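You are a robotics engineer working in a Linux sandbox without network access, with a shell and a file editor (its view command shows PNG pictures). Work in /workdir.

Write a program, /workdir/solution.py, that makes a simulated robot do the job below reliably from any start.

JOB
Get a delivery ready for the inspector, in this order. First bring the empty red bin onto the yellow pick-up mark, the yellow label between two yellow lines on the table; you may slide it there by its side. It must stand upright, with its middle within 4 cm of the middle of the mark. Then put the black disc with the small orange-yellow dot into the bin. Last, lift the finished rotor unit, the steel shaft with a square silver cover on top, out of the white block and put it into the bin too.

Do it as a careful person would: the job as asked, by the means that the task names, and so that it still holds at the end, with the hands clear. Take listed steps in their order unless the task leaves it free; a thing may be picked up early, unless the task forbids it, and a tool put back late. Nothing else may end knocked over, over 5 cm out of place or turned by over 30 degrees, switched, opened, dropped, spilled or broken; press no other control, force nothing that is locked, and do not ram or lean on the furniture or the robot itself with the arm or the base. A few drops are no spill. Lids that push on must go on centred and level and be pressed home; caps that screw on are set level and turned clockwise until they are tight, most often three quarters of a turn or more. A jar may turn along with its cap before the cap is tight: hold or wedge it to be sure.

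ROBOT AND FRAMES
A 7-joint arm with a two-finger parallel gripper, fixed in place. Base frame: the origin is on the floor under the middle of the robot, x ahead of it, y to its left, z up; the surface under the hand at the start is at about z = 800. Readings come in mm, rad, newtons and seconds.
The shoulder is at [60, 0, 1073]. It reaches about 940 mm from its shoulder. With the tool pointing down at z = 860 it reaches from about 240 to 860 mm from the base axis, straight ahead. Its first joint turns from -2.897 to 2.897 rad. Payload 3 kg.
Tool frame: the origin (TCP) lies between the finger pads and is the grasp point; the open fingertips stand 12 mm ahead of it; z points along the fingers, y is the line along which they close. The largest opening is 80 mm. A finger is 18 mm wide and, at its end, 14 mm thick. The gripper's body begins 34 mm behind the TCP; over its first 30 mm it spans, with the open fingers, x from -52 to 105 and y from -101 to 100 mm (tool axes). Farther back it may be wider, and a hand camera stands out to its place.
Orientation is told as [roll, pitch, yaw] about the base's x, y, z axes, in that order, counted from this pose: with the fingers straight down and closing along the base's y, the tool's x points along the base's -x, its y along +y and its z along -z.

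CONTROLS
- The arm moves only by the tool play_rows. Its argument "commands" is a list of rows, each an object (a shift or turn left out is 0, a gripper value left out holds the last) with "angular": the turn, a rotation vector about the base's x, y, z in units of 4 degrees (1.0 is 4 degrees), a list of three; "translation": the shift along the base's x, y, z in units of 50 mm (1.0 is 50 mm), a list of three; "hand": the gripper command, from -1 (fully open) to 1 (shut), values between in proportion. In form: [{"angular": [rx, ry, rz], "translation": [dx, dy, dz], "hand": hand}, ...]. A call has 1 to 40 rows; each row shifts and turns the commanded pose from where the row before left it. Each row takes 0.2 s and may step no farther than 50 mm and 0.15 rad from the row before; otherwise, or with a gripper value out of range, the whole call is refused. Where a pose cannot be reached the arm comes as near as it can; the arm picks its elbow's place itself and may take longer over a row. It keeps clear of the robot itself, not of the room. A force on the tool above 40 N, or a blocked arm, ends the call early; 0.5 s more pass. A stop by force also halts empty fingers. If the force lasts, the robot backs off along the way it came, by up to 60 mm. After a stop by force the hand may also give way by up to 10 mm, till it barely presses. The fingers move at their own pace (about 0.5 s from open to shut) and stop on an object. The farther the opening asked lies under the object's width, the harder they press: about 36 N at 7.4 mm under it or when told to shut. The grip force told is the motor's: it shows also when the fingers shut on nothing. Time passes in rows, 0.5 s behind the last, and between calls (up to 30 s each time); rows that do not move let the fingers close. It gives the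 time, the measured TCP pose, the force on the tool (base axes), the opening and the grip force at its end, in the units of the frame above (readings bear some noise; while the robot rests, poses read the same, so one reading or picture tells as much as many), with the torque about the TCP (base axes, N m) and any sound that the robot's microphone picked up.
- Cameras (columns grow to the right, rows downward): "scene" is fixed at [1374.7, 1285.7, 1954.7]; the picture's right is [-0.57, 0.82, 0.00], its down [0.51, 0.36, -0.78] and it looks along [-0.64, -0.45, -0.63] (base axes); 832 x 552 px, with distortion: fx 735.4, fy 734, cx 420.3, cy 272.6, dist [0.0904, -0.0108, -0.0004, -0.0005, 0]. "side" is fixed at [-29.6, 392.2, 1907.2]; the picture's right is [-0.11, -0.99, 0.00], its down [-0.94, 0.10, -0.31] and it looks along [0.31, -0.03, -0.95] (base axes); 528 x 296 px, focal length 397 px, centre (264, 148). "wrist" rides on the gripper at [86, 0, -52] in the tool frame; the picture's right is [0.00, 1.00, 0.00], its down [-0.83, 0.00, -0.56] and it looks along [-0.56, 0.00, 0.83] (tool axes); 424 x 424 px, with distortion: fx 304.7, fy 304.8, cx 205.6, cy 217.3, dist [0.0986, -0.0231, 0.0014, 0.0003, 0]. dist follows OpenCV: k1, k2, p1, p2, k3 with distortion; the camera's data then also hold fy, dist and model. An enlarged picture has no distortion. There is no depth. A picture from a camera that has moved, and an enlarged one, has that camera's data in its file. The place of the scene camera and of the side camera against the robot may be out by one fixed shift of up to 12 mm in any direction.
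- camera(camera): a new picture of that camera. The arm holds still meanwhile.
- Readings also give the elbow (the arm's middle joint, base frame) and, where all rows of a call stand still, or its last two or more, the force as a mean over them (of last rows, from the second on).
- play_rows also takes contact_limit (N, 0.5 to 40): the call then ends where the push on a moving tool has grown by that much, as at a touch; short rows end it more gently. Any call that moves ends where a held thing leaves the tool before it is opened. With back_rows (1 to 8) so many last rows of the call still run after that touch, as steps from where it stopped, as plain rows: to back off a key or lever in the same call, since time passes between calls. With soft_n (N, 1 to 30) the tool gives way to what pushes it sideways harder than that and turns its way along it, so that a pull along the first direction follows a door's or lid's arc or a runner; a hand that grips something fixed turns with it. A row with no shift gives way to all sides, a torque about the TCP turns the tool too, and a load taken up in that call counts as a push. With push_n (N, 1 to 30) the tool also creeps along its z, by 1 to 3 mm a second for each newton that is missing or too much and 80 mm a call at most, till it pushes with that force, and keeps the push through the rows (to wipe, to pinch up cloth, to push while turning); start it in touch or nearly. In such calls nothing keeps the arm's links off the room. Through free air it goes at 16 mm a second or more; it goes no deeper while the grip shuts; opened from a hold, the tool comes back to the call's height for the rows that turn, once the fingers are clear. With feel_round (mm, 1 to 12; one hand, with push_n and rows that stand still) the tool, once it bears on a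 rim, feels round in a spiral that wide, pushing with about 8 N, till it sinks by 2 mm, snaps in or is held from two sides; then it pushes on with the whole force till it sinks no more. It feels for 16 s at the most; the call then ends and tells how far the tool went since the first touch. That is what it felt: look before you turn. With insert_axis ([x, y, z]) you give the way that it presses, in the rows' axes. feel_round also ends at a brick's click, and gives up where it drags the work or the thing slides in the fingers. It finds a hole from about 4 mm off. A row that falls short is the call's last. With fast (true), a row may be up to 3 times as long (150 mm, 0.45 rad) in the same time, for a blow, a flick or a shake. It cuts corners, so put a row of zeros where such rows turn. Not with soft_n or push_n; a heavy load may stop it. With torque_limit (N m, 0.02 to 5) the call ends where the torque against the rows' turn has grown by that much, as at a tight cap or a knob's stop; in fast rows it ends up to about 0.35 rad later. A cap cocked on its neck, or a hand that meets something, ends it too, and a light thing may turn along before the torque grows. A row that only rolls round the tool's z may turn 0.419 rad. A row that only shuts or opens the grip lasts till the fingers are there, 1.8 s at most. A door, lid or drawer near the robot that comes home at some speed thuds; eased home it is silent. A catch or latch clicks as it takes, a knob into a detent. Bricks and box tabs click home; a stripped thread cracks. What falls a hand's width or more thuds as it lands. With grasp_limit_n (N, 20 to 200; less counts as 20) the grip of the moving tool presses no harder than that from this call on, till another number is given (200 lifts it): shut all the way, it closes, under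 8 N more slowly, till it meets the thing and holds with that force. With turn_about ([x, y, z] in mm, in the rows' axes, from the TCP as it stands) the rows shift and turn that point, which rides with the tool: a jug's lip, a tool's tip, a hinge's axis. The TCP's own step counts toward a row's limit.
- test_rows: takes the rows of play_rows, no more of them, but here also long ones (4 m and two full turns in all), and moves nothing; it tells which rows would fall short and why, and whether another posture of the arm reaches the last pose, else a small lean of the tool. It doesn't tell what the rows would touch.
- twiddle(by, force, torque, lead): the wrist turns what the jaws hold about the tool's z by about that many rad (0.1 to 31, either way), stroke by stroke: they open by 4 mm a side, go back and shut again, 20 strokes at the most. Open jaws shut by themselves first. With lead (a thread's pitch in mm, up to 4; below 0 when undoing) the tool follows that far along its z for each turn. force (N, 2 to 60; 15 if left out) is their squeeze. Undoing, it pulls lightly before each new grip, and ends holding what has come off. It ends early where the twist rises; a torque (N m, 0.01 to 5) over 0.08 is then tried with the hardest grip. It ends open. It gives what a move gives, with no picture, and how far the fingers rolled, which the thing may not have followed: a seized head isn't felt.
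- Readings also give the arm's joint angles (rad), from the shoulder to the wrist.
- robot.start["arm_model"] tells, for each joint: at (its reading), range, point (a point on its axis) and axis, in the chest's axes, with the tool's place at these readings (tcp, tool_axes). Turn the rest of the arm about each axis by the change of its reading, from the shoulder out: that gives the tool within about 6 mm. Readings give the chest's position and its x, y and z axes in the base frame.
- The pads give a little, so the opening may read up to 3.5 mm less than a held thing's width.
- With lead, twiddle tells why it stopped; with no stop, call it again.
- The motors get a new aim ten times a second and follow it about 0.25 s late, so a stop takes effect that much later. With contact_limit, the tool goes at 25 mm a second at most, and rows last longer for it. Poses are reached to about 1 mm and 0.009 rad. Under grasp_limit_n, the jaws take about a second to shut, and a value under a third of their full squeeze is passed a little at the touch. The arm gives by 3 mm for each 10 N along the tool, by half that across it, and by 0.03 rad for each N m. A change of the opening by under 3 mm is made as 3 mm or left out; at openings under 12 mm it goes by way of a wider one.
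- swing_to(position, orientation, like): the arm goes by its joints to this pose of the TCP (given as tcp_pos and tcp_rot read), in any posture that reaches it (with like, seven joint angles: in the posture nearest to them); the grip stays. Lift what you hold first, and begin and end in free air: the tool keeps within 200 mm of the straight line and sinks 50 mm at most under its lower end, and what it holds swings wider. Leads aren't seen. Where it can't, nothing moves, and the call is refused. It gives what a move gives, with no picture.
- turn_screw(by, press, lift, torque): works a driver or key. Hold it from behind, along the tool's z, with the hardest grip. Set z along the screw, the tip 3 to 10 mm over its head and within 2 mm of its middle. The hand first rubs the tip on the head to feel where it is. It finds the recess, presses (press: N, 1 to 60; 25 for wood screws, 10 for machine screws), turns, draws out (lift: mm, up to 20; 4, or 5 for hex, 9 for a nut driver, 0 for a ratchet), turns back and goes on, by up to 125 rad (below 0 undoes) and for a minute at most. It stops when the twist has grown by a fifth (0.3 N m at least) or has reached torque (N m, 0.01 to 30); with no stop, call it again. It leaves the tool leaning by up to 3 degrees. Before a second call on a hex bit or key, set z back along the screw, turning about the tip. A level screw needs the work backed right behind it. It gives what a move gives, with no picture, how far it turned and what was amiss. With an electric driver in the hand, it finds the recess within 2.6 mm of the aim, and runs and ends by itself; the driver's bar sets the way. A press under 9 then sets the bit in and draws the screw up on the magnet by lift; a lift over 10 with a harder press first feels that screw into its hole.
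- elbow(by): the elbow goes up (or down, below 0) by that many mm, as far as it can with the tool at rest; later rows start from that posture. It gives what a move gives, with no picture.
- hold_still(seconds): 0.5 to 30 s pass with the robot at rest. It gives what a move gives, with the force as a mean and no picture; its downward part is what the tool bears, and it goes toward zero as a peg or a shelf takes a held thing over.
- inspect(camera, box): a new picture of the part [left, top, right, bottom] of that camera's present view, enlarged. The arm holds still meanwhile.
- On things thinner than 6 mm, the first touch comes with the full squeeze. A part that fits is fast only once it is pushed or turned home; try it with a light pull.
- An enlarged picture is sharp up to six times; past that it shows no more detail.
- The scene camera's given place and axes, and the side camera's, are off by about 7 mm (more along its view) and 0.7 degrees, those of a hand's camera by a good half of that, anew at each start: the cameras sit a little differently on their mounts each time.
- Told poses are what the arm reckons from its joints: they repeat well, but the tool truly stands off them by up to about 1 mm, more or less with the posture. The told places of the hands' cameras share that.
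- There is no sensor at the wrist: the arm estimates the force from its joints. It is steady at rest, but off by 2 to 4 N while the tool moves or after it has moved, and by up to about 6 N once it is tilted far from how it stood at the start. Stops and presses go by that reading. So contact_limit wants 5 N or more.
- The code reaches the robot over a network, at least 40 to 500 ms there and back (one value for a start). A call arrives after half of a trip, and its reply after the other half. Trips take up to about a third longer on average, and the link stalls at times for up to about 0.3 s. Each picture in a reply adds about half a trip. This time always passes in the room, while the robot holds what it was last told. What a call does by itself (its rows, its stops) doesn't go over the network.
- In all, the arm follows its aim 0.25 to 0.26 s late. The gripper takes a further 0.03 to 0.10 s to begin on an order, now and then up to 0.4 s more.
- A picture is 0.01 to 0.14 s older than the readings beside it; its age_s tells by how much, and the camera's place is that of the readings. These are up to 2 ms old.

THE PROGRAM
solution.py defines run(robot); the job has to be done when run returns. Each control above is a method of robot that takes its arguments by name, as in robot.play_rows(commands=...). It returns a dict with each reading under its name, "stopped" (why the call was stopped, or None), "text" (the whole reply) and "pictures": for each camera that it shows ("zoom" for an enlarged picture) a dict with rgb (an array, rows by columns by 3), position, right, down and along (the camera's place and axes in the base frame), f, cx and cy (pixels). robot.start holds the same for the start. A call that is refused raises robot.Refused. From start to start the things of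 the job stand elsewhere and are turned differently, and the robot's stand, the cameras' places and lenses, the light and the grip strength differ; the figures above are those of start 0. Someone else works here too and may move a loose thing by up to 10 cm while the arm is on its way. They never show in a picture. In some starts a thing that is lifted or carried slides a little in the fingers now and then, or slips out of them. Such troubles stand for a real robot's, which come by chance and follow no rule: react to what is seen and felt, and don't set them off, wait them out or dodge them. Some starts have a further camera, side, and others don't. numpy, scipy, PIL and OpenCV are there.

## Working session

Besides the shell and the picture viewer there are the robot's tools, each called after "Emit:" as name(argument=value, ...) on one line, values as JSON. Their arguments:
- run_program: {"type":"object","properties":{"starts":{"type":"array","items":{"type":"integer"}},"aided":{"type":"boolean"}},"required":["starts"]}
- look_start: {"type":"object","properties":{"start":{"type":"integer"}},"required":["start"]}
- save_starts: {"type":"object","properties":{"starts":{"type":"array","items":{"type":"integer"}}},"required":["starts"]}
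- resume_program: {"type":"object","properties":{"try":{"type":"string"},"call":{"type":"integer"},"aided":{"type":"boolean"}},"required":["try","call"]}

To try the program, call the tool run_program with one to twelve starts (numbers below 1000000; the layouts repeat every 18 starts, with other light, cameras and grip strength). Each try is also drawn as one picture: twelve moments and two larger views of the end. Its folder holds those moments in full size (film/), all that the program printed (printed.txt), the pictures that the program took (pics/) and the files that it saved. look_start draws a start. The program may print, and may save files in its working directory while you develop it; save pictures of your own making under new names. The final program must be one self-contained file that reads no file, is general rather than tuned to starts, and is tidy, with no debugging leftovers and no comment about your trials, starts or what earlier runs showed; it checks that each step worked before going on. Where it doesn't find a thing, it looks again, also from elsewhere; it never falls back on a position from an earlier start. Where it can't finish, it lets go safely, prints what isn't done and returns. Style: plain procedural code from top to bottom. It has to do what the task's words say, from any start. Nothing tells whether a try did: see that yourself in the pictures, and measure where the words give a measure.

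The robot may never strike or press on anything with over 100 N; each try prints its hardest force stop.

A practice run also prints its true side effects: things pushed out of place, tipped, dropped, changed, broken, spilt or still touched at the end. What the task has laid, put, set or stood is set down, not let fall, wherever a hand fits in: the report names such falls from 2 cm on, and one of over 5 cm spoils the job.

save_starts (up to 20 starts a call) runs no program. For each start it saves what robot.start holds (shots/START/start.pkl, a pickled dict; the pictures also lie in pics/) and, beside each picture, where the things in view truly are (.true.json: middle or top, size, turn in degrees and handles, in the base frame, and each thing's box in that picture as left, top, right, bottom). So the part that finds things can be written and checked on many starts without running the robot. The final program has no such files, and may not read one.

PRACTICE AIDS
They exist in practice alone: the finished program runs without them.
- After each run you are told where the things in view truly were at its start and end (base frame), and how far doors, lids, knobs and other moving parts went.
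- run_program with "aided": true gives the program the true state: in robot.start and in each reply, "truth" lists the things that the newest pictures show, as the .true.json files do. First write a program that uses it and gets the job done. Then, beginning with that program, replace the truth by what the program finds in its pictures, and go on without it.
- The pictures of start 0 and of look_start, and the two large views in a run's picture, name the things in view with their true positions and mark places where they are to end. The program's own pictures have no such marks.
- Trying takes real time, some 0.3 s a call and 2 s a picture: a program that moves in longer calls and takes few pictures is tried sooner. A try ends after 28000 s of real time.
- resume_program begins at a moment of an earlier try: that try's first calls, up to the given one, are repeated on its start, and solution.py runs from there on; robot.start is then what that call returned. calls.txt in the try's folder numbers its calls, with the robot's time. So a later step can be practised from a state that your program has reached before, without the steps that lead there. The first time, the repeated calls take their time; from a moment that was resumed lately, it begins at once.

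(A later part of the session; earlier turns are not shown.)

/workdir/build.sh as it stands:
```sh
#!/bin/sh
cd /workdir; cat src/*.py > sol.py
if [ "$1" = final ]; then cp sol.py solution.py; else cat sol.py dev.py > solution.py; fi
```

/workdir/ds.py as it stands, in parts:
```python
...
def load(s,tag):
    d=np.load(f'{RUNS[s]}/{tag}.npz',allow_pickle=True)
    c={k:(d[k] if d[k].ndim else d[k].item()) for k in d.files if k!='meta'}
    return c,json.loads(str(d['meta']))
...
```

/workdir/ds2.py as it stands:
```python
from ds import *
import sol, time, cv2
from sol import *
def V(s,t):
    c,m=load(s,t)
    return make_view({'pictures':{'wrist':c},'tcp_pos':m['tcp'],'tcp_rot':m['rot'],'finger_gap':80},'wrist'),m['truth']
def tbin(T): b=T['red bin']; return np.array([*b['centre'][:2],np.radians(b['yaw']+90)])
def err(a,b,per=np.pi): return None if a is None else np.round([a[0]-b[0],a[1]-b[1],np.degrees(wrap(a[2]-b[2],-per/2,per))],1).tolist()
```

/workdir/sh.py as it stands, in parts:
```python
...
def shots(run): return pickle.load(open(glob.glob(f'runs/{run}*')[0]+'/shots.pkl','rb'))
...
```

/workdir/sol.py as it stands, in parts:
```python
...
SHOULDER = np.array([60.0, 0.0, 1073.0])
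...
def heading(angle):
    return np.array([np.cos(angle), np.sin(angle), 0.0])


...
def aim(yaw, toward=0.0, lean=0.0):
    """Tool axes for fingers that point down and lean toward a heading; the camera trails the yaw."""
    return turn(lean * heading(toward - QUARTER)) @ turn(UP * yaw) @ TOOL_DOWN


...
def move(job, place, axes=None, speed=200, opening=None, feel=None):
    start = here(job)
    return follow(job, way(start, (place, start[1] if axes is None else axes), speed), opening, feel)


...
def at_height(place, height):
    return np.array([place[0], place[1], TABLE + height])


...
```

```bash
cd /workdir && cat rep.py lg.py sh.py; ls runs | tail -12; python lg.py 021_start13 0 400 | head -150
```

```text
import sys,glob,re
# events of a batch: rep.py 016
for f in sorted(glob.glob(f'runs/{sys.argv[1]}_*'),key=lambda f:int(f.split('start')[1])):
    L=open(f+'/log.txt').read().splitlines(); forces=[int(m.group(1)) for l in L for m in [re.search(r'grasp .*/(\d+)',l)] if m]
    print(f[5:],'grip',max(forces or [0]),'end',L and [l for l in L if l[0]!=' '][-1].split()[0],'|',open(f+'/printed.txt').read().strip().replace('\n','; ')[-400:])
    for l in L:
        if 'left the tool' in l or 'passed its' in l or 'heard' in l or 'REACH' in l or 'blocked' in l: print('     ',re.sub(r'\.0\b','',l).replace(', ',',')[:170])
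import sys,glob,re
# compact log: lg.py RUN t0 t1
f=glob.glob(f'runs/{sys.argv[1]}')[0]; t0=float(sys.argv[2]) if len(sys.argv)>2 else 0; t1=float(sys.argv[3]) if len(sys.argv)>3 else 1e9; t=0; out=[]
for l in open(f+'/log.txt'):
    if not l.startswith(' '): t=float(l.split()[0])
    if t0<=t<=t1:
        l=re.sub(r'\.0\b','',l.strip()).replace(', ',',').replace('look_at_bin>','').replace('look_from>','').replace('pressed rotor ','').replace('test ','').replace('red ','').replace('lift_unit_from_block','lift').replace('next_step>','').replace('put_disc>','').replace('put_unit>','').replace('look_down_on>','').replace('carry_disc_into_bin','carry').replace('locate_','L')
        if l.startswith('TRUE'): out[-1:]=[(out[-1] if out else '')+' |'+l[4:]]
        elif ' camera ' in l: out[-1:]=[(out[-1] if out else '')+' CAM']
        else: out.append(l)
print('\n'.join(l[:190] for l in out if not (('travel' in l or 'rise' in l) and '|' not in l and 'row' not in l and 'CAM' not in l)))
import pickle,sys,glob
from ds2 import *
def shots(run): return pickle.load(open(glob.glob(f'runs/{run}*')[0]+'/shots.pkl','rb'))
def SV(r):
    job=dict(r['job'],now=r,robot=type('R',(),{'camera':staticmethod(lambda camera:r)})); return look(job)
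if __name__=='__main__':
    S=shots(sys.argv[1]); idx=[int(a) for a in sys.argv[2:]] or range(min(len(S),15)); ims=[]
    for i in idx:
        im=np.array(S[i]['pictures']['wrist']['rgb']).copy(); f=SV(S[i])['free']; im[f&~ndimage.binary_erosion(f)]=(255,0,255)
        cv2.putText(im,f"{i} {S[i]['clock']:.0f}s {S[i]['stack'][0]}",(5,418),0,0.6,(0,255,0),2); ims.append(im)
    sheet(ims,min(5,len(ims)),sc=0.8 if len(ims)>4 else 1)
016_start5
017_start15
018_start15
019_start15
019_start5
020_start15
020_start5
021_start1
021_start11
021_start13
021_start3
021_start4
1.8 survey>travel 5 p[513,93,1242] F[1.4,-1.5,-1.6] g80.1/0 | bin [794,172,850] 2 0 | disc [379,540,806] -109 0 | unit [527,442,886] -90 0 CAM
4.5 survey>travel 5 p[678,140,1176] F[-1.5,-1.3,-2.6] g80.1/0 CAM
12 survey>travel 29 p[595,119,1228] F[-0.2,1.3,-2.5] g80.1/0 CAM
21.1 survey>Lstanding_unit>search>travel 9 p[431,336,1229] F[2.9,-2.1,-0.3] g80.1/0 | white unit stand [527,442,834] -90 0 CAM
28.1 survey>Lstanding_unit>search>travel 17 p[406,262,1243] F[-0.6,-2.2,-0.2] g80.1/0 CAM
32.9 bring_bin>travel 12 p[786,287,1016] F[0.1,-0.5,-0.9] g44.1/0 CAM
35.3 bring_bin 3 p[791,288,926] F[0.3,0.8,-0.8] g44.1/0 | bin [768,227,850] 2 0
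38.4 bring_bin>feel_to 11 p[791,288,873] F[0.3,-1.3,-1.3] g44.1/0 | bin [767,229,850] 2 0
39.8 bring_bin>grasp 1 p[791,288,874] F[0.3,-1.3,-1.3] g0/29
41.3 bring_bin>release 1 p[791,288,874] F[0.3,-1.4,-1.4] g43.8/0
47.5 Lbin>travel 7 p[673,144,1176] F[-0.5,0.4,-2.6] g79.4/0 CAM
54.1 bring_bin>travel 23 p[772,115,1015] F[-0.1,-1.6,-2.4] g43.8/0 CAM
56.4 bring_bin 3 p[771,116,925] F[-1.4,-1.6,-1.9] g43.8/0
59.7 bring_bin>feel_to 11 p[772,114,874] F[0.5,-2.1,-2.1] g43.8/0
61.5 bring_bin>grasp 1 p[772,114,874] F[-0.2,-1.2,-1] g3.8/39 | bin [767,230,850] 2 0
63.1 bring_bin 3 p[771,114,901] F[1.4,-2.2,-6.1] g3.8/39 | bin [765,230,876] 2 1
67.9 bring_bin 19 p[699,39,901] F[2,-2.5,-4.8] g3.8/38 | bin [814,41,876] -90 0
70 bring_bin>feel_to 6 p[699,39,874] F[0.6,-1.2,-2.9] g3.8/39 | bin [814,40,850] -90 0
72.5 bring_bin>release 7 p[699,39,875] F[-0.4,-2.1,-0.1] g44.4/0
79.3 Lbin>travel 12 p[689,32,1176] F[1.5,-0.6,-2.2] g80.1/0 CAM
87 Ldisc>travel 25 p[345,563,1058] F[0.3,2,-0.7] g80.1/0 CAM
95.5 pick_disc 4 p[380,541,870] F[-1,-1,-1.2] g80.1/0
98.7 pick_disc>feel_to 12 p[379,540,814] F[0.4,0.5,-1.5] g80.1/0
100.6 pick_disc>grasp 1 p[379,540,814] F[0.4,0.4,-1.8] g58.8/39
103.8 carry>rise 10 p[379,540,925] F[1.1,-1.1,-3.5] g58.8/39 | disc [379,540,917] -109 0
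105.5 carry>rise 3 p[379,540,1015] F[-1.4,0.8,-2.1] g58.8/39 | disc [379,540,1007] -109 0
112.5 carry 30 p[795,173,1015] F[-0.7,0.9,-4.1] g58.8/39 | disc [795,173,1006] 132 2 CAM | disc [796,172,1007] 132 2
114.6 carry 2 p[795,170,937] F[0.8,-1.9,-3.3] g58.8/39 | disc [795,170,928] 131 2
116.6 carry 5 p[819,72,935] F[0.1,-0.6,-4.8] g58.8/39 | disc [819,73,926] 131 2
DROP
121.2 carry>set_down>feel_to 1 p[818,71,925] F[-0.1,-0.8,-2.2] g0/19 | disc [821,71,810] 130 0
126.5 Lbin>travel 14 p[690,34,1174] F[-1.9,-1.9,-1] g80.1/0 CAM
131.6 Ldisc>travel 17 p[772,110,1059] F[0.8,-3,0] g80.1/0 CAM
136.2 pick_disc 24 p[777,103,1051] F[0,-2.6,0.2] g80.1/0  REACH
138.4 pick_disc>feel_to 40 p[772,101,1042] F[1.1,-1.8,-0.8] g80.1/0  REACH
140.1 pick_disc>feel_to 40 p[770,99,1036] F[0,-2.6,-1.2] g80.1/0  REACH
141.4 pick_disc>feel_to 9 p[769,98,1033] F[0.6,-2.3,-0.4] g80.1/0  REACH
143.2 pick_disc>grasp 1 p[769,98,1033] F[0.6,-2.3,-0.4] g0/30
145.2 pick_disc>release 1 p[769,98,1033] F[0.6,-2.4,-0.5] g79.4/0
148.6 Lbin>travel 12 p[690,35,1175] F[0,-0.9,-2.9] g79.4/0 CAM
153.9 Ldisc>travel 17 p[772,110,1060] F[1.4,-0.6,-1.8] g79.4/0 CAM
158.8 pick_disc 26 p[778,104,1053] F[1.7,-1.9,-0.7] g79.4/0  REACH
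162.4 pick_disc>feel_to 40 p[772,101,1031] F[1.4,-1.8,-0.6] g79.4/0  REACH
164.2 pick_disc>feel_to 40 p[771,99,1023] F[0.3,-1.8,-0.8] g79.4/0  REACH
166.8 pick_disc>feel_to 15 p[767,96,1011] F[-0.4,-2.2,-0.6] g79.4/0  REACH
168.5 pick_disc>grasp 1 p[767,97,1011] F[-0.4,-2.2,-0.4] g0/30
170 pick_disc>release 1 p[767,97,1011] F[-0.3,-2.2,-0.3] g79.4/0
173 Lbin>travel 10 p[689,32,1175] F[-0.7,-2.2,-0.6] g79.4/0 CAM
178.4 Ldisc>travel 17 p[774,111,1059] F[0.4,-0.6,-1.9] g79.4/0 CAM
183.2 pick_disc 26 p[778,106,1050] F[1.4,-3.2,0.4] g79.4/0  REACH
185.4 pick_disc>feel_to 40 p[775,103,1041] F[1.8,-2.5,-0.5] g79.4/0  REACH
187.1 pick_disc>feel_to 40 p[775,102,1034] F[1,-2.8,-0.8] g79.4/0  REACH
191.2 pick_disc>feel_to 15 p[764,96,1009] F[1.5,-3.8,-0.8] g79.4/0
193 pick_disc>grasp 1 p[764,96,1009] F[1.6,-3.8,-0.8] g0/29
194.7 pick_disc>release 1 p[764,96,1009] F[1.5,-3.7,-0.8] g80.1/0
199.1 Lbin>travel 10 p[690,34,1175] F[0.7,-1.1,-1] g80.1/0 CAM
204.4 Ldisc>travel 17 p[772,109,1060] F[1.1,-0.4,-1.3] g80.1/0 CAM
209.1 pick_disc 26 p[778,104,1053] F[1.2,-1.7,0] g80.1/0  REACH
211.8 pick_disc>feel_to 40 p[774,101,1037] F[2.1,-1.9,-0.4] g80.1/0  REACH
213.3 pick_disc>feel_to 40 p[772,100,1032] F[1.8,-1.2,1.5] g80.1/0  REACH
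215.9 pick_disc>feel_to 14 p[767,98,1019] F[2.1,-1.8,-0.1] g80.1/0  REACH
217.5 pick_disc>grasp 1 p[767,97,1019] F[1.6,-1.4,-0.4] g0/21
219.1 pick_disc>release 1 p[767,97,1019] F[1.6,-1.4,-0.4] g80.1/0
222.3 Lbin>travel 10 p[689,34,1174] F[-0.7,-0.4,-0.7] g80.1/0 CAM
227.5 Ldisc>travel 17 p[773,110,1059] F[1.2,-1.4,-2] g80.1/0 CAM
232.3 pick_disc 25 p[777,104,1051] F[0.5,-3.3,-1] g80.1/0  REACH
234.1 pick_disc>feel_to 40 p[774,103,1044] F[1.3,-2.6,-0.8] g80.1/0  REACH
235.4 pick_disc>feel_to 40 p[772,101,1041] F[2.3,-4.2,-1.8] g80.1/0  REACH
237.7 pick_disc>feel_to 12 p[768,99,1030] F[1.9,-2.9,1.1] g80.1/0  REACH
239.2 pick_disc>grasp 1 p[768,99,1030] F[1.9,-2.9,1.1] g0/27
240.7 pick_disc>release 1 p[768,99,1030] F[1.9,-2.9,1] g79.8/0
```

View /workdir/v/a.png

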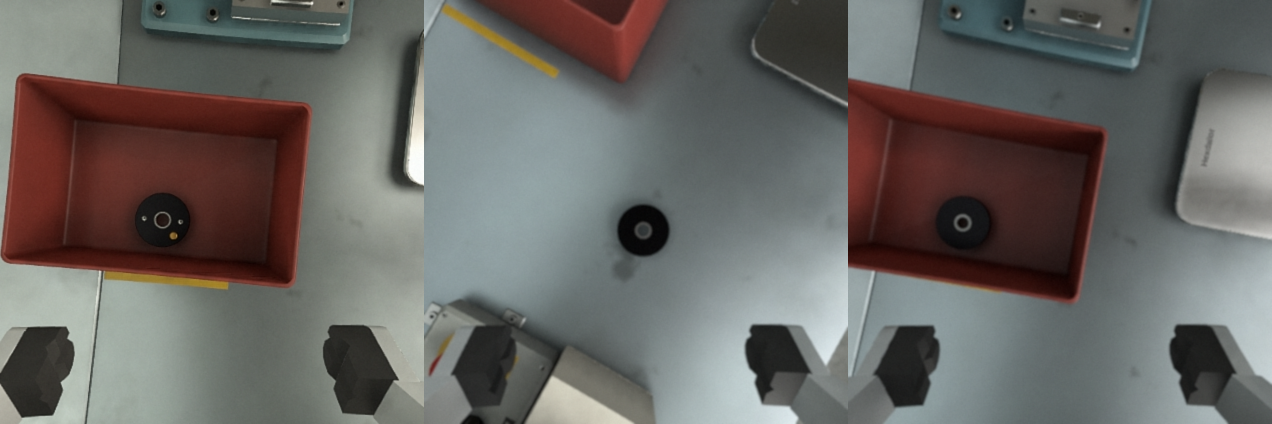

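```bash
cd /workdir && grep -n -A12 "^126.5" runs/021_start13/log.txt | cut -c1-200; ls runs/021_start13; grep -n "" runs/021_start13/calls.txt | sed -n 48,66p | cut -c1-300; python - <<'P'
from sh import *
S=shots('021_start13')
for i,s in enumerate(S): print(i,s['clock'],s['stack'],s['tcp_pos'],s['tcp_rot'],[k for k in s if 'joint' in k],s.get('joint angles'),s.get('joints'),s.get('elbow'))
print(S[9].keys())
P
```

```text
66:126.5 next_step>locate_bin>look_at_bin>look_from>travel 14 p[690, 34, 1174] F[-1.9, -1.9, -1.0] g80.1/0   
67:126.5 next_step>locate_bin>look_at_bin>look_from>look camera p[690, 34, 1174] F[-1.9, -1.9, -1.0] g80.1/0   
68-131.6 next_step>put_disc>locate_disc>look_down_on>look_from>travel 17 p[772, 110, 1059] F[0.8, -3.0, 0.0] g80.1/0   
69-131.6 next_step>put_disc>locate_disc>look_down_on>look_from>look camera p[772, 110, 1059] F[0.8, -3.0, 0.0] g80.1/0   
70-135.1 next_step>put_disc>pick_disc>travel 28 p[778, 104, 1053] F[0.3, 0.2, -0.5] g80.1/0  REACH 
71-136.2 next_step>put_disc>pick_disc 24 p[777, 103, 1051] F[0.0, -2.6, 0.2] g80.1/0  REACH 
72-138.4 next_step>put_disc>pick_disc>feel_to 40 p[772, 101, 1042] F[1.1, -1.8, -0.8] g80.1/0  REACH 
73-140.1 next_step>put_disc>pick_disc>feel_to 40 p[770, 99, 1036] F[0.0, -2.6, -1.2] g80.1/0  REACH 
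74-141.4 next_step>put_disc>pick_disc>feel_to 9 p[769, 98, 1033] F[0.6, -2.3, -0.4] g80.1/0  REACH 
75-143.2 next_step>put_disc>pick_disc>grasp 1 p[769, 98, 1033] F[0.6, -2.3, -0.4] g0.0/30   
76-145.2 next_step>put_disc>pick_disc>release 1 p[769, 98, 1033] F[0.6, -2.4, -0.5] g79.4/0   
77-148.6 next_step>locate_bin>look_at_bin>look_from>travel 12 p[690, 35, 1175] F[0.0, -0.9, -2.9] g79.4/0   
78-148.6 next_step>locate_bin>look_at_bin>look_from>look camera p[690, 35, 1175] F[0.0, -0.9, -2.9] g79.4/0   
79-153.9 next_step>put_disc>locate_disc>look_down_on>look_from>travel 17 p[772, 110, 1060] F[1.4, -0.6, -1.8] g79.4/0   
calls.txt
film
film.png
log.txt
pics
printed.txt
shots.pkl
solution.py
48:48 121.2 s play_rows
49:49 122.7 s play_rows
50:50 126.5 s play_rows
51:51 126.8 s camera
52:52 131.6 s play_rows
53:53 132.0 s camera
54:54 135.1 s play_rows
55:55 136.2 s play_rows
56:56 138.4 s play_rows
57:57 140.1 s play_rows
58:58 141.4 s play_rows
59:59 143.2 s play_rows
60:60 145.2 s play_rows
61:61 148.6 s play_rows
62:62 149.0 s camera
63:63 153.9 s play_rows
64:64 154.3 s camera
65:65 157.6 s play_rows
66:66 158.8 s play_rows
0 1.8 ['next_step', 'survey', 'look_from', 'look'] [512.6, 93.4, 1242.1] [-0.002, 0.078, 0.201] ['joint angles', "joints allow a turn about the tool's z of"] [0.101, -0.251, 0.089, 1.89, 0.019, 1.58, -0.016] None [60.2, 7.0, 1400.0]
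1 4.5 ['next_step', 'survey', 'look_at_bin', 'look_from', 'look'] [678.3, 140.0, 1175.6] [0.0, 0.023, 0.225] ['joint angles', "joints allow a turn about the tool's z of"] [0.126, 0.255, 0.115, 1.461, -0.03, 1.45, 0.016] None [217.0, 29.0, 1358.1]
2 12.0 ['next_step', 'survey', 'look_from', 'look'] [594.6, 119.2, 1227.7] [-0.003, 0.595, -2.92] ['joint angles', "joints allow a turn about the tool's z of"] [0.295, -0.351, -0.068, 2.257, -0.035, 0.641, -3.121] None [30.9, -14.9, 1397.9]
3 21.1 ['next_step', 'survey', 'locate_standing_unit', 'search', 'look_from', 'look'] [431.4, 336.4, 1228.7] [0.0, 0.597, 2.213] ['joint angles', "joints allow a turn about the tool's z of"] [0.063, -0.176, 0.822, 1.854, -0.452, 1.555, -1.304] None [55.9, 59.9, 1394.0]
4 28.1 ['next_step', 'survey', 'locate_standing_unit', 'search', 'look_from', 'look'] [405.7, 262.5, 1243.4] [-0.002, 0.038, 0.651] ['joint angles', "joints allow a turn about the tool's z of"] [-0.141, -0.466, 0.613, 1.993, 0.251, 1.578, -0.239] None [-13.9, 57.9, 1386.0]
5 32.9 ['next_step', 'bring_bin', 'look'] [785.9, 287.0, 1015.6] [0.005, 0.0, 0.042] ['joint angles', "joints allow a turn about the tool's z of"] [0.148, 0.962, 0.501, 0.805, -0.403, 1.447, 0.463] None [351.1, 84.1, 1194.1]
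6 47.5 ['next_step', 'locate_bin', 'look_at_bin', 'look_from', 'look'] [672.6, 143.8, 1175.7] [0.0, 0.022, 0.232] ['joint angles', "joints allow a turn about the tool's z of"] [-0.34, 0.29, 0.677, 1.484, -0.178, 1.454, 0.11] None [220.0, -1.9, 1358.0]
7 54.1 ['next_step', 'bring_bin', 'look'] [772.3, 114.9, 1014.6] [0.004, 0.003, -3.11] ['joint angles', "joints allow a turn about the tool's z of"] [-0.473, 0.826, 0.956, 1.323, -0.672, 1.323, -2.688] None [325.8, -60.1, 1252.1]
8 79.3 ['next_step', 'locate_bin', 'look_at_bin', 'look_from', 'look'] [688.7, 32.2, 1175.5] [-0.004, 0.03, 0.047] ['joint angles', "joints allow a turn about the tool's z of"] [-0.471, 0.286, 0.621, 1.475, -0.166, 1.463, 0.106] None [219.2, -26.9, 1357.0]
9 87.0 ['next_step', 'put_disc', 'locate_disc', 'look_down_on', 'look_from', 'look'] [344.7, 563.2, 1058.2] [0.012, 0.592, 2.614] ['joint angles', "joints allow a turn about the tool's z of"] [0.454, 0.564, 1.031, 1.634, -0.998, 1.58, -0.942] None [213.0, 153.0, 1317.1]
10 112.5 ['next_step', 'put_disc', 'carry_disc_into_bin', 'look'] [795.2, 173.0, 1015.0] [0.037, 0.0, -1.578] ['joint angles', "joints allow a turn about the tool's z of"] [-2.377, -0.918, 2.224, 1.134, 0.698, 1.354, 1.522] None [307.9, 147.0, 1225.1]
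11 126.5 ['next_step', 'locate_bin', 'look_at_bin', 'look_from', 'look'] [689.6, 34.3, 1174.5] [-0.005, 0.028, 0.061] ['joint angles', "joints allow a turn about the tool's z of"] [-2.382, -0.34, 2.286, 1.473, 0.248, 1.471, -0.161] None [215.8, 62.9, 1352.8]
12 131.6 ['next_step', 'put_disc', 'locate_disc', 'look_down_on', 'look_from', 'look'] [772.5, 109.6, 1059.1] [-0.003, 0.597, 1.656] ['joint angles', "joints allow a turn about the tool's z of"] [-2.313, -0.819, 2.295, 1.213, -0.017, 1.356, -1.497] None [287.0, 156.0, 1249.1]
13 148.6 ['next_step', 'locate_bin', 'look_at_bin', 'look_from', 'look'] [690.1, 35.1, 1174.7] [-0.003, 0.03, 0.052] ['joint angles', "joints allow a turn about the tool's z of"] [-2.215, -0.449, 2.025, 1.457, 0.393, 1.511, -0.236] None [221.2, 90.9, 1342.2]
14 153.9 ['next_step', 'put_disc', 'locate_disc', 'look_down_on', 'look_from', 'look'] [772.4, 110.3, 1060.0] [0.002, 0.593, 1.663] ['joint angles', "joints allow a turn about the tool's z of"] [-2.302, -0.829, 2.271, 1.208, 0.007, 1.361, -1.513] None [286.9, 158.0, 1247.1]
15 173.0 ['next_step', 'locate_bin', 'look_at_bin', 'look_from', 'look'] [688.9, 32.0, 1175.3] [0.0, 0.03, 0.051] ['joint angles', "joints allow a turn about the tool's z of"] [-2.299, -0.384, 2.159, 1.466, 0.314, 1.491, -0.19] None [217.9, 74.1, 1349.1]
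16 178.4 ['next_step', 'put_disc', 'locate_disc', 'look_down_on', 'look_from', 'look'] [773.7, 111.1, 1059.0] [0.004, 0.595, 1.67] ['joint angles', "joints allow a turn about the tool's z of"] [-2.321, -0.819, 2.306, 1.203, -0.021, 1.361, -1.504] None [288.1, 155.1, 1247.9]
17 199.1 ['next_step', 'locate_bin', 'look_at_bin', 'look_from', 'look'] [690.3, 33.6, 1174.9] [-0.002, 0.028, 0.051] ['joint angles', "joints allow a turn about the tool's z of"] [-2.244, -0.422, 2.075, 1.461, 0.363, 1.501, -0.218] None [220.1, 84.8, 1345.0]
18 204.4 ['next_step', 'put_disc', 'locate_disc', 'look_down_on', 'look_from', 'look'] [771.9, 109.3, 1059.7] [0.007, 0.599, 1.672] ['joint angles', "joints allow a turn about the tool's z of"] [-2.3, -0.827, 2.271, 1.215, 0.0, 1.36, -1.518] None [286.0, 158.1, 1248.0]
19 222.3 ['next_step', 'locate_bin', 'look_at_bin', 'look_from', 'look'] [689.1, 33.6, 1174.4] [0.0, 0.031, 0.054] ['joint angles', "joints allow a turn about the tool's z of"] [-2.236, -0.428, 2.061, 1.463, 0.37, 1.504, -0.227] None [220.1, 86.0, 1344.9]
20 227.5 ['next_step', 'put_disc', 'locate_disc', 'look_down_on', 'look_from', 'look'] [772.6, 109.9, 1059.0] [-0.004, 0.593, 1.661] ['joint angles', "joints allow a turn about the tool's z of"] [-2.325, -0.805, 2.321, 1.218, -0.038, 1.351, -1.491] None [287.2, 153.0, 1252.2]
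dict_keys(['stopped', 'clock', 'tcp_pos', 'tcp_rot', 'wrist_force', 'ft_torque', 'finger_gap', 'finger_force', 'joint angles', 'elbow', 'chest position', 'chest axes', 'truth', 'pictures', 'arm_model', "joints allow a turn about the tool's z of", 'taken', 'mean force', 'stack', 'job'])
```

```bash
cd /workdir; python - <<'P'
import glob,pickle,numpy as np
for f in sorted(glob.glob('runs/*/shots.pkl')):
    try: S=pickle.load(open(f,'rb'))
    except Exception as e: continue
    q=np.array([s['joint angles'] for s in S if 'joint angles' in s])
    if len(q): print(f[5:-10],' '.join(f'{x:.1f}' for x in q[:,2]))
P
```

```text
013_start0 0.1 0.1 -0.2 0.0 -0.0 0.1 0.0 0.1 0.1 0.3 0.7 0.5 -0.6 -0.4 -0.8 -0.7 -0.6 -0.6 -1.0 -0.8 -0.6 -0.6 -1.1 -0.8 -0.9 -0.5 -0.5 -0.5 -0.4 -0.9 -0.7 -0.6 -0.6 -1.0 -0.8 -0.6 -0.6 -1.1 -0.8 -0.9 -0.5 -0.5 -0.5 -0.4 -0.8 -0.7 -0.6 -0.6 -1.1 -0.8 -0.6 -0.6 -1.1 -0.8 -0.9 -0.5 -0.5 -0.5 -0.4 -0.8 -0.7 -0.6 -0.6 -1.0 -0.8 -0.6 -0.6 -1.1 -0.8 -0.9 -0.5 -0.5 -0.5 -0.4 -0.8 -0.7 -0.6 -0.6 -1.0 -0.8 -0.6 -0.6 -1.2 -0.8 -0.9 -0.5 -0.5 -0.6 -0.4 -0.8 -0.7 -0.6 -0.6 -1.0 -0.8 -0.6 -0.6 -1.1 -0.8 -0.9 -0.5 -0.5 -0.5 -0.4 -0.8 -0.7 -0.6 -0.6 -1.0 -0.8 -0.6 -0.6 -1.2 -0.8
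014_start0 0.1 0.1 -0.2 0.0 -0.3 -0.1 -0.4 0.2 -0.1 -0.2 0.0 0.3 0.1 0.0
014_start5 0.2 0.2 -0.2 0.6 0.2 0.2 0.2 0.3 0.6 0.4 0.8 0.8 0.4 0.7 0.8 0.6
016_start11 0.1 0.1 0.1 0.8 0.6 0.2 0.4 0.2 0.4 0.2 0.4 0.2 0.4 0.2 0.4 0.2 0.4 0.2 0.4 0.2 0.4 0.2 0.4
016_start15 0.2 0.2 -0.4 0.6 -0.1 -0.2 0.1 0.1 0.3 0.5 -0.0 0.2 0.1 0.0 0.2 0.1 0.2 0.1 0.1 0.3 0.1 0.3 0.1 0.3 0.1 0.0 0.3 0.4
016_start2 0.4 0.4 -0.0 0.1 0.1 0.2 0.1 0.3 -0.0 0.2 0.4 0.0
016_start5 0.2 0.2 -0.2 0.6 0.2 0.3 0.5 0.3 0.5 0.3 0.6 0.3 0.5 0.6 0.2
021_start1 -0.1 -0.1 -0.4 0.3 0.2 -0.1 -0.0 -0.1 -0.7 -0.1 -1.1 -1.2 -0.9 -1.1 -0.8 -1.1 -1.0 -1.3 -1.3 -1.3 -0.6 -0.7 -0.5 -0.6 -0.6 -0.4 -0.7 -0.5 -0.6 -0.4 -0.6
021_start11 0.1 0.1 -0.0 0.8 0.6 0.2 0.6 1.1 1.5 1.1 1.5 0.6 0.7 0.7 0.6 0.8 0.8 1.0 0.3 0.6 0.6 0.6 0.5 0.9 0.6 0.4 0.5 0.6 0.4 0.8 0.6 0.3 1.0 2.2 2.0 2.3 2.3 2.4 1.9 1.6 2.0 2.0 2.2 2.0 2.2 2.0 1.6 2.0 2.0 2.2 2.0 2.2 2.0
021_start13 0.1 0.1 -0.1 0.8 0.6 0.5 0.7 1.0 0.6 1.0 2.2 2.3 2.3 2.0 2.3 2.2 2.3 2.1 2.3 2.1 2.3
021_start3 -0.0 0.0 -0.5 -0.6 -0.8 -0.3 -0.8 -0.2 -0.3 -0.3 -0.1 -0.0 -0.1 0.1 -0.1 0.1 -0.3 0.1 0.0 0.2 0.2 0.1 0.3 -0.0 -0.1 0.1 0.0 0.0 0.2 0.3 0.3 0.4 -0.1 -0.1 0.1 0.2 0.2 0.3 0.3 0.4 0.5 0.3 0.3 0.5 0.3 0.1 0.3 0.2 0.1 0.3 -0.2 0.2 0.1 0.3 -0.3 -0.2 -0.3 -0.1 -0.3
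021_start4 -0.1 -0.1 -0.6 -0.7 -0.1 -0.8 -1.5 -1.1 -1.5 -1.7 -1.4 -1.3 -1.2 -0.8 -0.8 -1.1 -1.1 -0.8 -1.1 -1.0 -1.2 -0.9 -1.1 -1.0 -1.3 -0.9 -1.2 -1.1 -1.3 -0.6 -0.8 -0.6 -0.9
```

```bash
cd /workdir
./build.sh && cat sol.py > solution.py && cat >> solution.py <<'E'

def run(robot):
    job = {"robot": robot, "now": robot.start, "load": None}
    def show(tag):
        r = job["now"]; print(tag, r["clock"], r["tcp_pos"], r["tcp_rot"], r["joint angles"], r["elbow"], r["stopped"], r["text"][:150].replace("\n", " | "))
    job["now"] = robot.play_rows(commands=[{}]); show("start")
    print([(j["range"]) for j in robot.start.get("arm_model", {}).get("joints", [])] if isinstance(robot.start.get("arm_model"), dict) else robot.start.get("arm_model"))
    job["now"] = robot.elbow(by=300); show("elbow")
    b = 0.3
    move(job, at_height(SHOULDER + 480 * heading(b), 400), aim(b)); show("near")
    r = job["now"]
    job["now"] = robot.swing_to(position=r["tcp_pos"], orientation=r["tcp_rot"], like=[b, 0, 0, 1.8, 0, 1.5, 0]); show("swing")
    move(job, at_height(SHOULDER + 700 * heading(b), 250), aim(b + 2.5)); show("out")
    job["now"] = robot.elbow(by=300); show("elbow")
    move(job, at_height(SHOULDER + 600 * heading(b + 0.8), 215), aim(b - 0.7)); show("out")
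    job["now"] = robot.elbow(by=300); show("elbow")
    move(job, at_height(SHOULDER + 380 * heading(b + 0.4), 215), aim(b + 1.9)); show("in")
    job["now"] = robot.elbow(by=300); show("elbow")
    move(job, at_height(SHOULDER + 740 * heading(b - 0.2), 215), aim(b - 1.7)); show("out")
    job["now"] = robot.elbow(by=300); show("elbow")
    job["now"] = robot.elbow(by=300); show("elbow")
E
```

```text
(no output)
```

Emit:
resume_program(try="021_start13", call=52)

```text
start 13: the program ran to its end; ended at 174 s after 13 calls; force stops 0; side effects: test disc was dropped, not set down; test disc was let fall 10 cm into its place; picture: runs/022_start13/film.png
truly, at the start (base frame, mm): red bin middle [794.0, 172.0, 850.0], turned 2.0 degrees; yellow pick-up mark top [812.0, 40.0, 800.0], turned -90.0 degrees; test disc middle [379.0, 540.0, 806.0], turned -109.0 degrees; pressed rotor unit middle [527.0, 442.0, 886.0], turned -90.0 degrees; arbor press ram middle [710.0, -200.0, 1123.0], slid to 0.0 (shut 0.0, open 39.0); bench scale tare button middle [374.0, -128.0, 819.0], slid to -0.0 (shut 0.0, open 2.0); bench scale middle [460.0, -73.0, 809.0], turned -90.0 degrees; arbor press lever middle [716.0, -245.0, 1228.0], turned to -0.0 degrees (shut 0.0, open 90.0)
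truly, at the end (base frame, mm): red bin middle [814.0, 40.0, 850.0], turned -90.0 degrees; yellow pick-up mark top [812.0, 40.0, 800.0], turned -90.0 degrees; test disc middle [821.0, 71.0, 810.0], turned 130.0 degrees; pressed rotor unit middle [527.0, 442.0, 886.0], turned -90.0 degrees; arbor press ram middle [710.0, -200.0, 1123.0], slid to 0.0 (shut 0.0, open 39.0); arbor press lever middle [716.0, -245.0, 1228.0], turned to -0.0 degrees (shut 0.0, open 90.0); bench scale middle [460.0, -73.0, 809.0], turned -90.0 degrees; red emergency stop middle [665.0, 445.0, 858.0], slid to 0.0 (shut 0.0, open 8.0)
truly, parts that move: arbor press ram slides from 0 (shut) to 39 (open) mm: 0 at the start, 0 to 0 on the way, 0 at the end; bench scale tare button slides from 0 (shut) to 2 (open) mm: -0 at the start, -0 to -0 on the way, -0 at the end; arbor press lever turns from 0 (shut) to 90 (open) degrees: -0 at the start, -0 to -0 on the way, -0 at the end; back cover of the pressed unit turns from 0 (shut) to 360 (open) degrees: 0 at the start, 0 to 0 on the way, 0 at the end; red emergency stop slides from 0 (shut) to 8 (open) mm: 0 at the start, 0 to 0 on the way, 0 at the end; press power switch turns from 0 (shut) to 90 (open) degrees: 90 at the start, 90 to 90 on the way, 90 at the end; counter reset button slides from 0 (shut) to 4 (open) mm: -0 at the start, -0 to -0 on the way, -0 at the end; press button slides from 0 (shut) to 4 (open) mm: -0 at the start, -0 to -0 on the way, -0 at the end
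os: [727.9, 205.5, 1050.7] | tcp_rot: [0.003, -0.002, 2.801] | wrist_force: [-1.1, -1.4, -1.0] | ft_torque: [0.04, -0.03, -0.18] | finger_ga
elbow 150.3 [728.8, 205.6, 1050.4] [0.001, 0.0, 2.798] [0.209, 0.497, 0.115, 1.424, -0.059, 1.223, -2.468] [276.0, 56.1, 1310.9] None clock: 150.3 | tcp_pos: [728.8, 205.6, 1050.4] | tcp_rot: [0.001, 0.0, 2.798] | wrist_force: [-1.0, -1.7, -1.6] | ft_torque: [0.09, 0.06, -0.08] | finger_gap: 8
out 156.4 [331.9, 534.7, 1015.7] [0.0, -0.004, -0.4] [1.091, 0.208, 0.012, 1.946, -0.007, 0.988, 1.504] [127.1, 130.2, 1365.1] None clock: 156.4 | tcp_pos: [331.9, 534.7, 1015.7] | tcp_rot: [0.0, -0.004, -0.4] | wrist_force: [-0.6, 0.3, -1.6] | ft_torque: [-0.03, -0.04, -0.19] | finger_gap: 
elbow 157.7 [331.9, 534.7, 1015.8] [0.0, -0.004, -0.4] [1.091, 0.208, 0.012, 1.946, -0.005, 0.988, 1.504] [127.1, 130.2, 1365.1] None clock: 157.7 | tcp_pos: [331.9, 534.7, 1015.8] | tcp_rot: [0.0, -0.004, -0.4] | wrist_force: [-0.5, 0.4, -1.5] | ft_torque: [-0.07, -0.09, -0.16] | finger_gap: 
in 162.8 [350.1, 244.3, 1015.7] [-0.004, 0.001, 2.208] [1.012, -0.471, -0.312, 2.681, -0.18, 0.916, -1.365] [43.1, -75.9, 1389.9] None clock: 162.8 | tcp_pos: [350.1, 244.3, 1015.7] | tcp_rot: [-0.004, 0.001, 2.208] | wrist_force: [2.0, -0.8, -1.4] | ft_torque: [0.09, 0.4, -0.07] | finger_gap: 
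elbow 164.1 [350.4, 244.5, 1015.8] [-0.004, 0.004, 2.203] [1.012, -0.469, -0.312, 2.679, -0.18, 0.918, -1.361] [43.0, -75.1, 1389.9] None clock: 164.1 | tcp_pos: [350.4, 244.5, 1015.8] | tcp_rot: [-0.004, 0.004, 2.203] | wrist_force: [1.8, -1.0, -1.2] | ft_torque: [0.07, 0.33, -0.07] | finger_gap:
out 170.8 [796.7, 73.9, 1015.0] [0.005, 0.0, -1.403] [0.489, 0.756, -0.595, 1.216, 0.414, 1.283, 1.312] [317.0, 84.0, 1255.8] None clock: 170.8 | tcp_pos: [796.7, 73.9, 1015.0] | tcp_rot: [0.005, 0.0, -1.403] | wrist_force: [-1.2, -1.9, -3.7] | ft_torque: [0.16, 0.04, -0.05] | finger_gap: 8
elbow 172.3 [796.6, 74.2, 1015.4] [0.005, 0.0, -1.402] [0.45, 0.737, -0.531, 1.22, 0.365, 1.272, 1.333] [317.0, 78.0, 1259.0] None clock: 172.3 | tcp_pos: [796.6, 74.2, 1015.4] | tcp_rot: [0.005, 0.0, -1.402] | wrist_force: [-0.1, -1.4, -3.2] | ft_torque: [0.02, 0.23, -0.08] | finger_gap: 8
elbow 173.7 [796.8, 74.0, 1015.3] [0.005, -0.002, -1.402] [0.325, 0.698, -0.333, 1.225, 0.223, 1.248, 1.396] [317.8, 58.1, 1264.9] None clock: 173.7 | tcp_pos: [796.8, 74.0, 1015.3] | tcp_rot: [0.005, -0.002, -1.402] | wrist_force: [0.7, -1.9, -3.7] | ft_torque: [0.2, 0.1, -0.05] | finger_gap: 8
```

```bash
cd /workdir && cut -c1-170 runs/022_start13/printed.txt | head -12; python - <<'P'
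import pickle
s=pickle.load(open('shots/0/start.pkl','rb')); print(s['arm_model']); print(s["joints allow a turn about the tool's z of"])
P
```

```text
start 132.7 [772.7, 109.3, 1059.5] [-0.005, 0.597, 1.655] [-2.313, -0.819, 2.293, 1.215, -0.017, 1.356, -1.496] [287.2, 156.0, 1249.0] None clock: 132.7 | tcp_pos: [772.7
[]
elbow 134.4 [772.9, 109.0, 1059.5] [-0.005, 0.597, 1.655] [-2.487, -0.719, 2.595, 1.206, -0.248, 1.375, -1.384] [293.1, 125.1, 1263.9] None clock: 134.4 | tcp_pos: [772.9
near 138.5 [518.4, 141.4, 1200.5] [0.0, -0.005, 0.304] [-1.99, 0.367, 2.419, 2.019, -0.244, 1.401, 0.199] [86.9, -73.0, 1389.9] None clock: 138.5 | tcp_pos: [518.4, 141.4
swing 144.2 [518.8, 141.9, 1200.6] [0.0, -0.004, 0.304] [0.272, -0.26, 0.024, 2.021, 0.005, 1.375, -0.009] [58.0, 2.0, 1400.0] None clock: 144.2 | tcp_pos: [518.8, 141.9,
out 149.1 [727.9, 205.5, 1050.7] [0.003, -0.002, 2.801] [0.209, 0.496, 0.115, 1.426, -0.059, 1.225, -2.471] [276.0, 56.1, 1312.1] None clock: 149.1 | tcp_pos: [727.9, 205
elbow 150.3 [728.8, 205.6, 1050.4] [0.001, 0.0, 2.798] [0.209, 0.497, 0.115, 1.424, -0.059, 1.223, -2.468] [276.0, 56.1, 1310.9] None clock: 150.3 | tcp_pos: [728.8, 205.
out 156.4 [331.9, 534.7, 1015.7] [0.0, -0.004, -0.4] [1.091, 0.208, 0.012, 1.946, -0.007, 0.988, 1.504] [127.1, 130.2, 1365.1] None clock: 156.4 | tcp_pos: [331.9, 534.7,
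elbow 157.7 [331.9, 534.7, 1015.8] [0.0, -0.004, -0.4] [1.091, 0.208, 0.012, 1.946, -0.005, 0.988, 1.504] [127.1, 130.2, 1365.1] None clock: 157.7 | tcp_pos: [331.9, 534.
in 162.8 [350.1, 244.3, 1015.7] [-0.004, 0.001, 2.208] [1.012, -0.471, -0.312, 2.681, -0.18, 0.916, -1.365] [43.1, -75.9, 1389.9] None clock: 162.8 | tcp_pos: [350.1, 244
elbow 164.1 [350.4, 244.5, 1015.8] [-0.004, 0.004, 2.203] [1.012, -0.469, -0.312, 2.679, -0.18, 0.918, -1.361] [43.0, -75.1, 1389.9] None clock: 164.1 | tcp_pos: [350.4, 
out 170.8 [796.7, 73.9, 1015.0] [0.005, 0.0, -1.403] [0.489, 0.756, -0.595, 1.216, 0.414, 1.283, 1.312] [317.0, 84.0, 1255.8] None clock: 170.8 | tcp_pos: [796.7, 73.9, 1
{'at': [0.87493, -0.21415, 0.01501, 2.14728, 0.00419, 1.20969, 0.88942], 'range': [[-2.86234, 2.86234], [-1.72788, 1.72788], [-2.86234, 2.86234], [0.10472, 3.03687], [-2.86234, 2.86234], [-0.57596, 3.12414], [-3.64774, 2.07694]], 'point': [[60.0, 0.0, 0.0], [60.0, 0.0, 0.0], [16.9, -51.6, 308.8], [67.7, 11.1, 326.3], [312.3, 312.7, 267.3], [312.3, 312.7, 267.3], [367.7, 380.9, 160.2]], 'axis': [[0.0, 0.0, 1.0], [-0.7675, 0.641, 0.0], [-0.1363, -0.1632, 0.9771], [-0.7769, 0.6297, -0.0032], [0.5896, 0.7257, -0.3545], [-0.7759, 0.6308, 0.0007], [-0.0013, -0.0005, -1.0]], 'slides': [False, False, False, False, False, False, False], 'tcp': [367.5, 380.8, 60.2], 'tool_axes': [[-1.0, 0.0013, 0.0013], [0.0013, 1.0, -0.0005], [-0.0013, -0.0005, -1.0]]}Traceback (most recent call last):
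  File "<stdin>", line 2, in <module>
KeyError: "joints allow a turn about the tool's z of"
```

```bash
cd /workdir && cat > fk.py <<'E'
import pickle,numpy as np
from scipy.spatial.transform import Rotation as Ro
from scipy.optimize import least_squares
M=pickle.load(open('shots/0/start.pkl','rb'))['arm_model']
def fk(q):
    R=np.eye(3);t=np.zeros(3)
    for a,p,d in zip(M['axis'],M['point'],np.array(q)-M['at']):
        r=Ro.from_rotvec(np.array(a)*d).as_matrix(); t=t+R@(p-r@p); R=R@r
    return R@M['tcp']+t+[0,0,1073], R@np.array(M['tool_axes']).T
def nominal(p,A,q7):
    b=np.arctan2(p[1],p[0]-60)
    def f(q):
        x,R=fk(q); return np.r_[x-p,300*Ro.from_matrix(R@A.T).as_rotvec(),30*q[2]]
    return least_squares(f,[b,0.2,0,1.6,0,1.4,q7]).x
E
python - <<'P'
from fk import *
import glob
rows=[]
for f in sorted(glob.glob('runs/021*/shots.pkl')):
    for s in pickle.load(open(f,'rb')):
        q=np.array(s['joint angles'])
        if abs(q[2])>0.4 and 'look_from' in s['stack']:
            p,A=fk(q); n=nominal(p,A,q[6])
            P=np.array([fk(q+(n-q)*t)[0]-p for t in np.linspace(0,1,11)])
            b=np.arctan2(p[1],p[0]-60); side=P@[-np.sin(b),np.cos(b),0]
            rows.append((abs(q[2]),np.hypot(p[0]-60,p[1]),p[2]-800,np.abs(side).max(),P[:,2].min(),np.linalg.norm(P,axis=1).max()))
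rows=np.array(rows)
for lo,hi in((0.4,0.7),(0.7,1),(1,1.3),(1.3,1.8),(1.8,3)):
    r=rows[(rows[:,0]>lo)&(rows[:,0]<=hi)]; print(lo,hi,len(r),'side',r[:,3].max().round(),'sink',r[:,4].min().round(),'any',r[:,5].max().round())
print(rows[rows[:,0]>1.3].round(1))
P
```

```text
0.4 0.7 32 side 5.0 sink -16.0 any 21.0
0.7 1 19 side 8.0 sink -36.0 any 37.0
1 1.3 20 side 15.0 sink -60.0 any 63.0
1.3 1.8 9 side 57.0 sink -95.0 any 110.0
1.8 3 28 side 94.0 sink -216.0 any 472.0
[[ 1.500e+00  5.352e+02  2.584e+02  1.390e+01 -7.220e+01  7.420e+01]
 [ 1.500e+00  5.372e+02  2.589e+02  1.190e+01 -6.610e+01  6.770e+01]
 [ 2.200e+00  4.024e+02  2.596e+02  1.680e+01 -1.299e+02  1.334e+02]
 [ 2.000e+00  5.015e+02  4.291e+02  1.750e+01 -7.480e+01  7.840e+01]
 [ 2.300e+00  4.336e+02  4.435e+02  3.360e+01 -1.814e+02  1.855e+02]
 [ 2.300e+00  5.022e+02  4.293e+02  1.080e+01 -5.960e+01  6.200e+01]
 [ 2.400e+00  4.344e+02  4.441e+02  2.430e+01 -1.746e+02  1.782e+02]
 [ 1.900e+00  5.018e+02  4.287e+02  3.060e+01 -9.690e+01  1.030e+02]
 [ 1.600e+00  6.758e+02  3.778e+02  5.730e+01 -9.440e+01  1.098e+02]
 [ 2.000e+00  4.021e+02  2.586e+02  5.180e+01 -1.657e+02  1.795e+02]
 [ 2.000e+00  5.024e+02  4.285e+02  7.650e+01 -1.432e+02  1.617e+02]
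 [ 2.200e+00  4.337e+02  4.441e+02  8.110e+01 -2.160e+02  2.263e+02]
 [ 2.000e+00  5.019e+02  4.293e+02  6.030e+01 -1.305e+02  1.444e+02]
 [ 2.200e+00  4.337e+02  4.446e+02  6.570e+01 -2.075e+02  2.150e+02]
 [ 2.000e+00  5.019e+02  4.291e+02  9.420e+01 -1.549e+02  1.791e+02]
 [ 1.600e+00  6.749e+02  3.754e+02  5.670e+01 -9.510e+01  1.101e+02]
 [ 2.000e+00  4.022e+02  2.587e+02  4.950e+01 -1.620e+02  1.748e+02]
 [ 2.000e+00  5.016e+02  4.299e+02  7.540e+01 -1.436e+02  1.617e+02]
 [ 2.200e+00  4.334e+02  4.431e+02  8.080e+01 -2.155e+02  2.257e+02]
 [ 2.000e+00  5.025e+02  4.285e+02  6.080e+01 -1.313e+02  1.453e+02]
 [ 2.200e+00  4.342e+02  4.437e+02  6.580e+01 -2.074e+02  2.148e+02]
 [ 2.000e+00  5.016e+02  4.275e+02  9.310e+01 -1.550e+02  1.787e+02]
 [ 2.300e+00  6.304e+02  3.744e+02  2.270e+01  0.000e+00  1.679e+02]
 [ 2.300e+00  7.214e+02  2.587e+02  9.180e+01 -0.000e+00  4.685e+02]
 [ 2.000e+00  6.313e+02  3.748e+02  2.570e+01  0.000e+00  1.914e+02]
 [ 2.300e+00  7.215e+02  2.603e+02  9.240e+01 -0.000e+00  4.703e+02]
 [ 2.200e+00  6.299e+02  3.749e+02  2.380e+01  0.000e+00  1.767e+02]
 [ 2.300e+00  7.225e+02  2.591e+02  9.340e+01 -0.000e+00  4.718e+02]
 [ 2.100e+00  6.310e+02  3.750e+02  2.490e+01 -0.000e+00  1.852e+02]
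 [ 2.300e+00  7.201e+02  2.594e+02  9.130e+01 -0.000e+00  4.678e+02]
 [ 2.100e+00  6.303e+02  3.740e+02  2.480e+01  0.000e+00  1.859e+02]
 [ 2.300e+00  7.214e+02  2.587e+02  9.080e+01  0.000e+00  4.648e+02]
 [ 1.500e+00  6.221e+02  3.750e+02  3.470e+01 -9.090e+01  9.670e+01]
 [ 1.500e+00  6.214e+02  3.750e+02  2.780e+01 -8.020e+01  8.450e+01]
 [ 1.700e+00  5.124e+02  2.586e+02  1.130e+01 -9.430e+01  9.580e+01]
 [ 1.400e+00  6.205e+02  3.740e+02  2.020e+01 -6.600e+01  6.880e+01]
 [ 1.300e+00  5.069e+02  2.605e+02  3.000e-01  0.000e+00  1.200e+01]]
```

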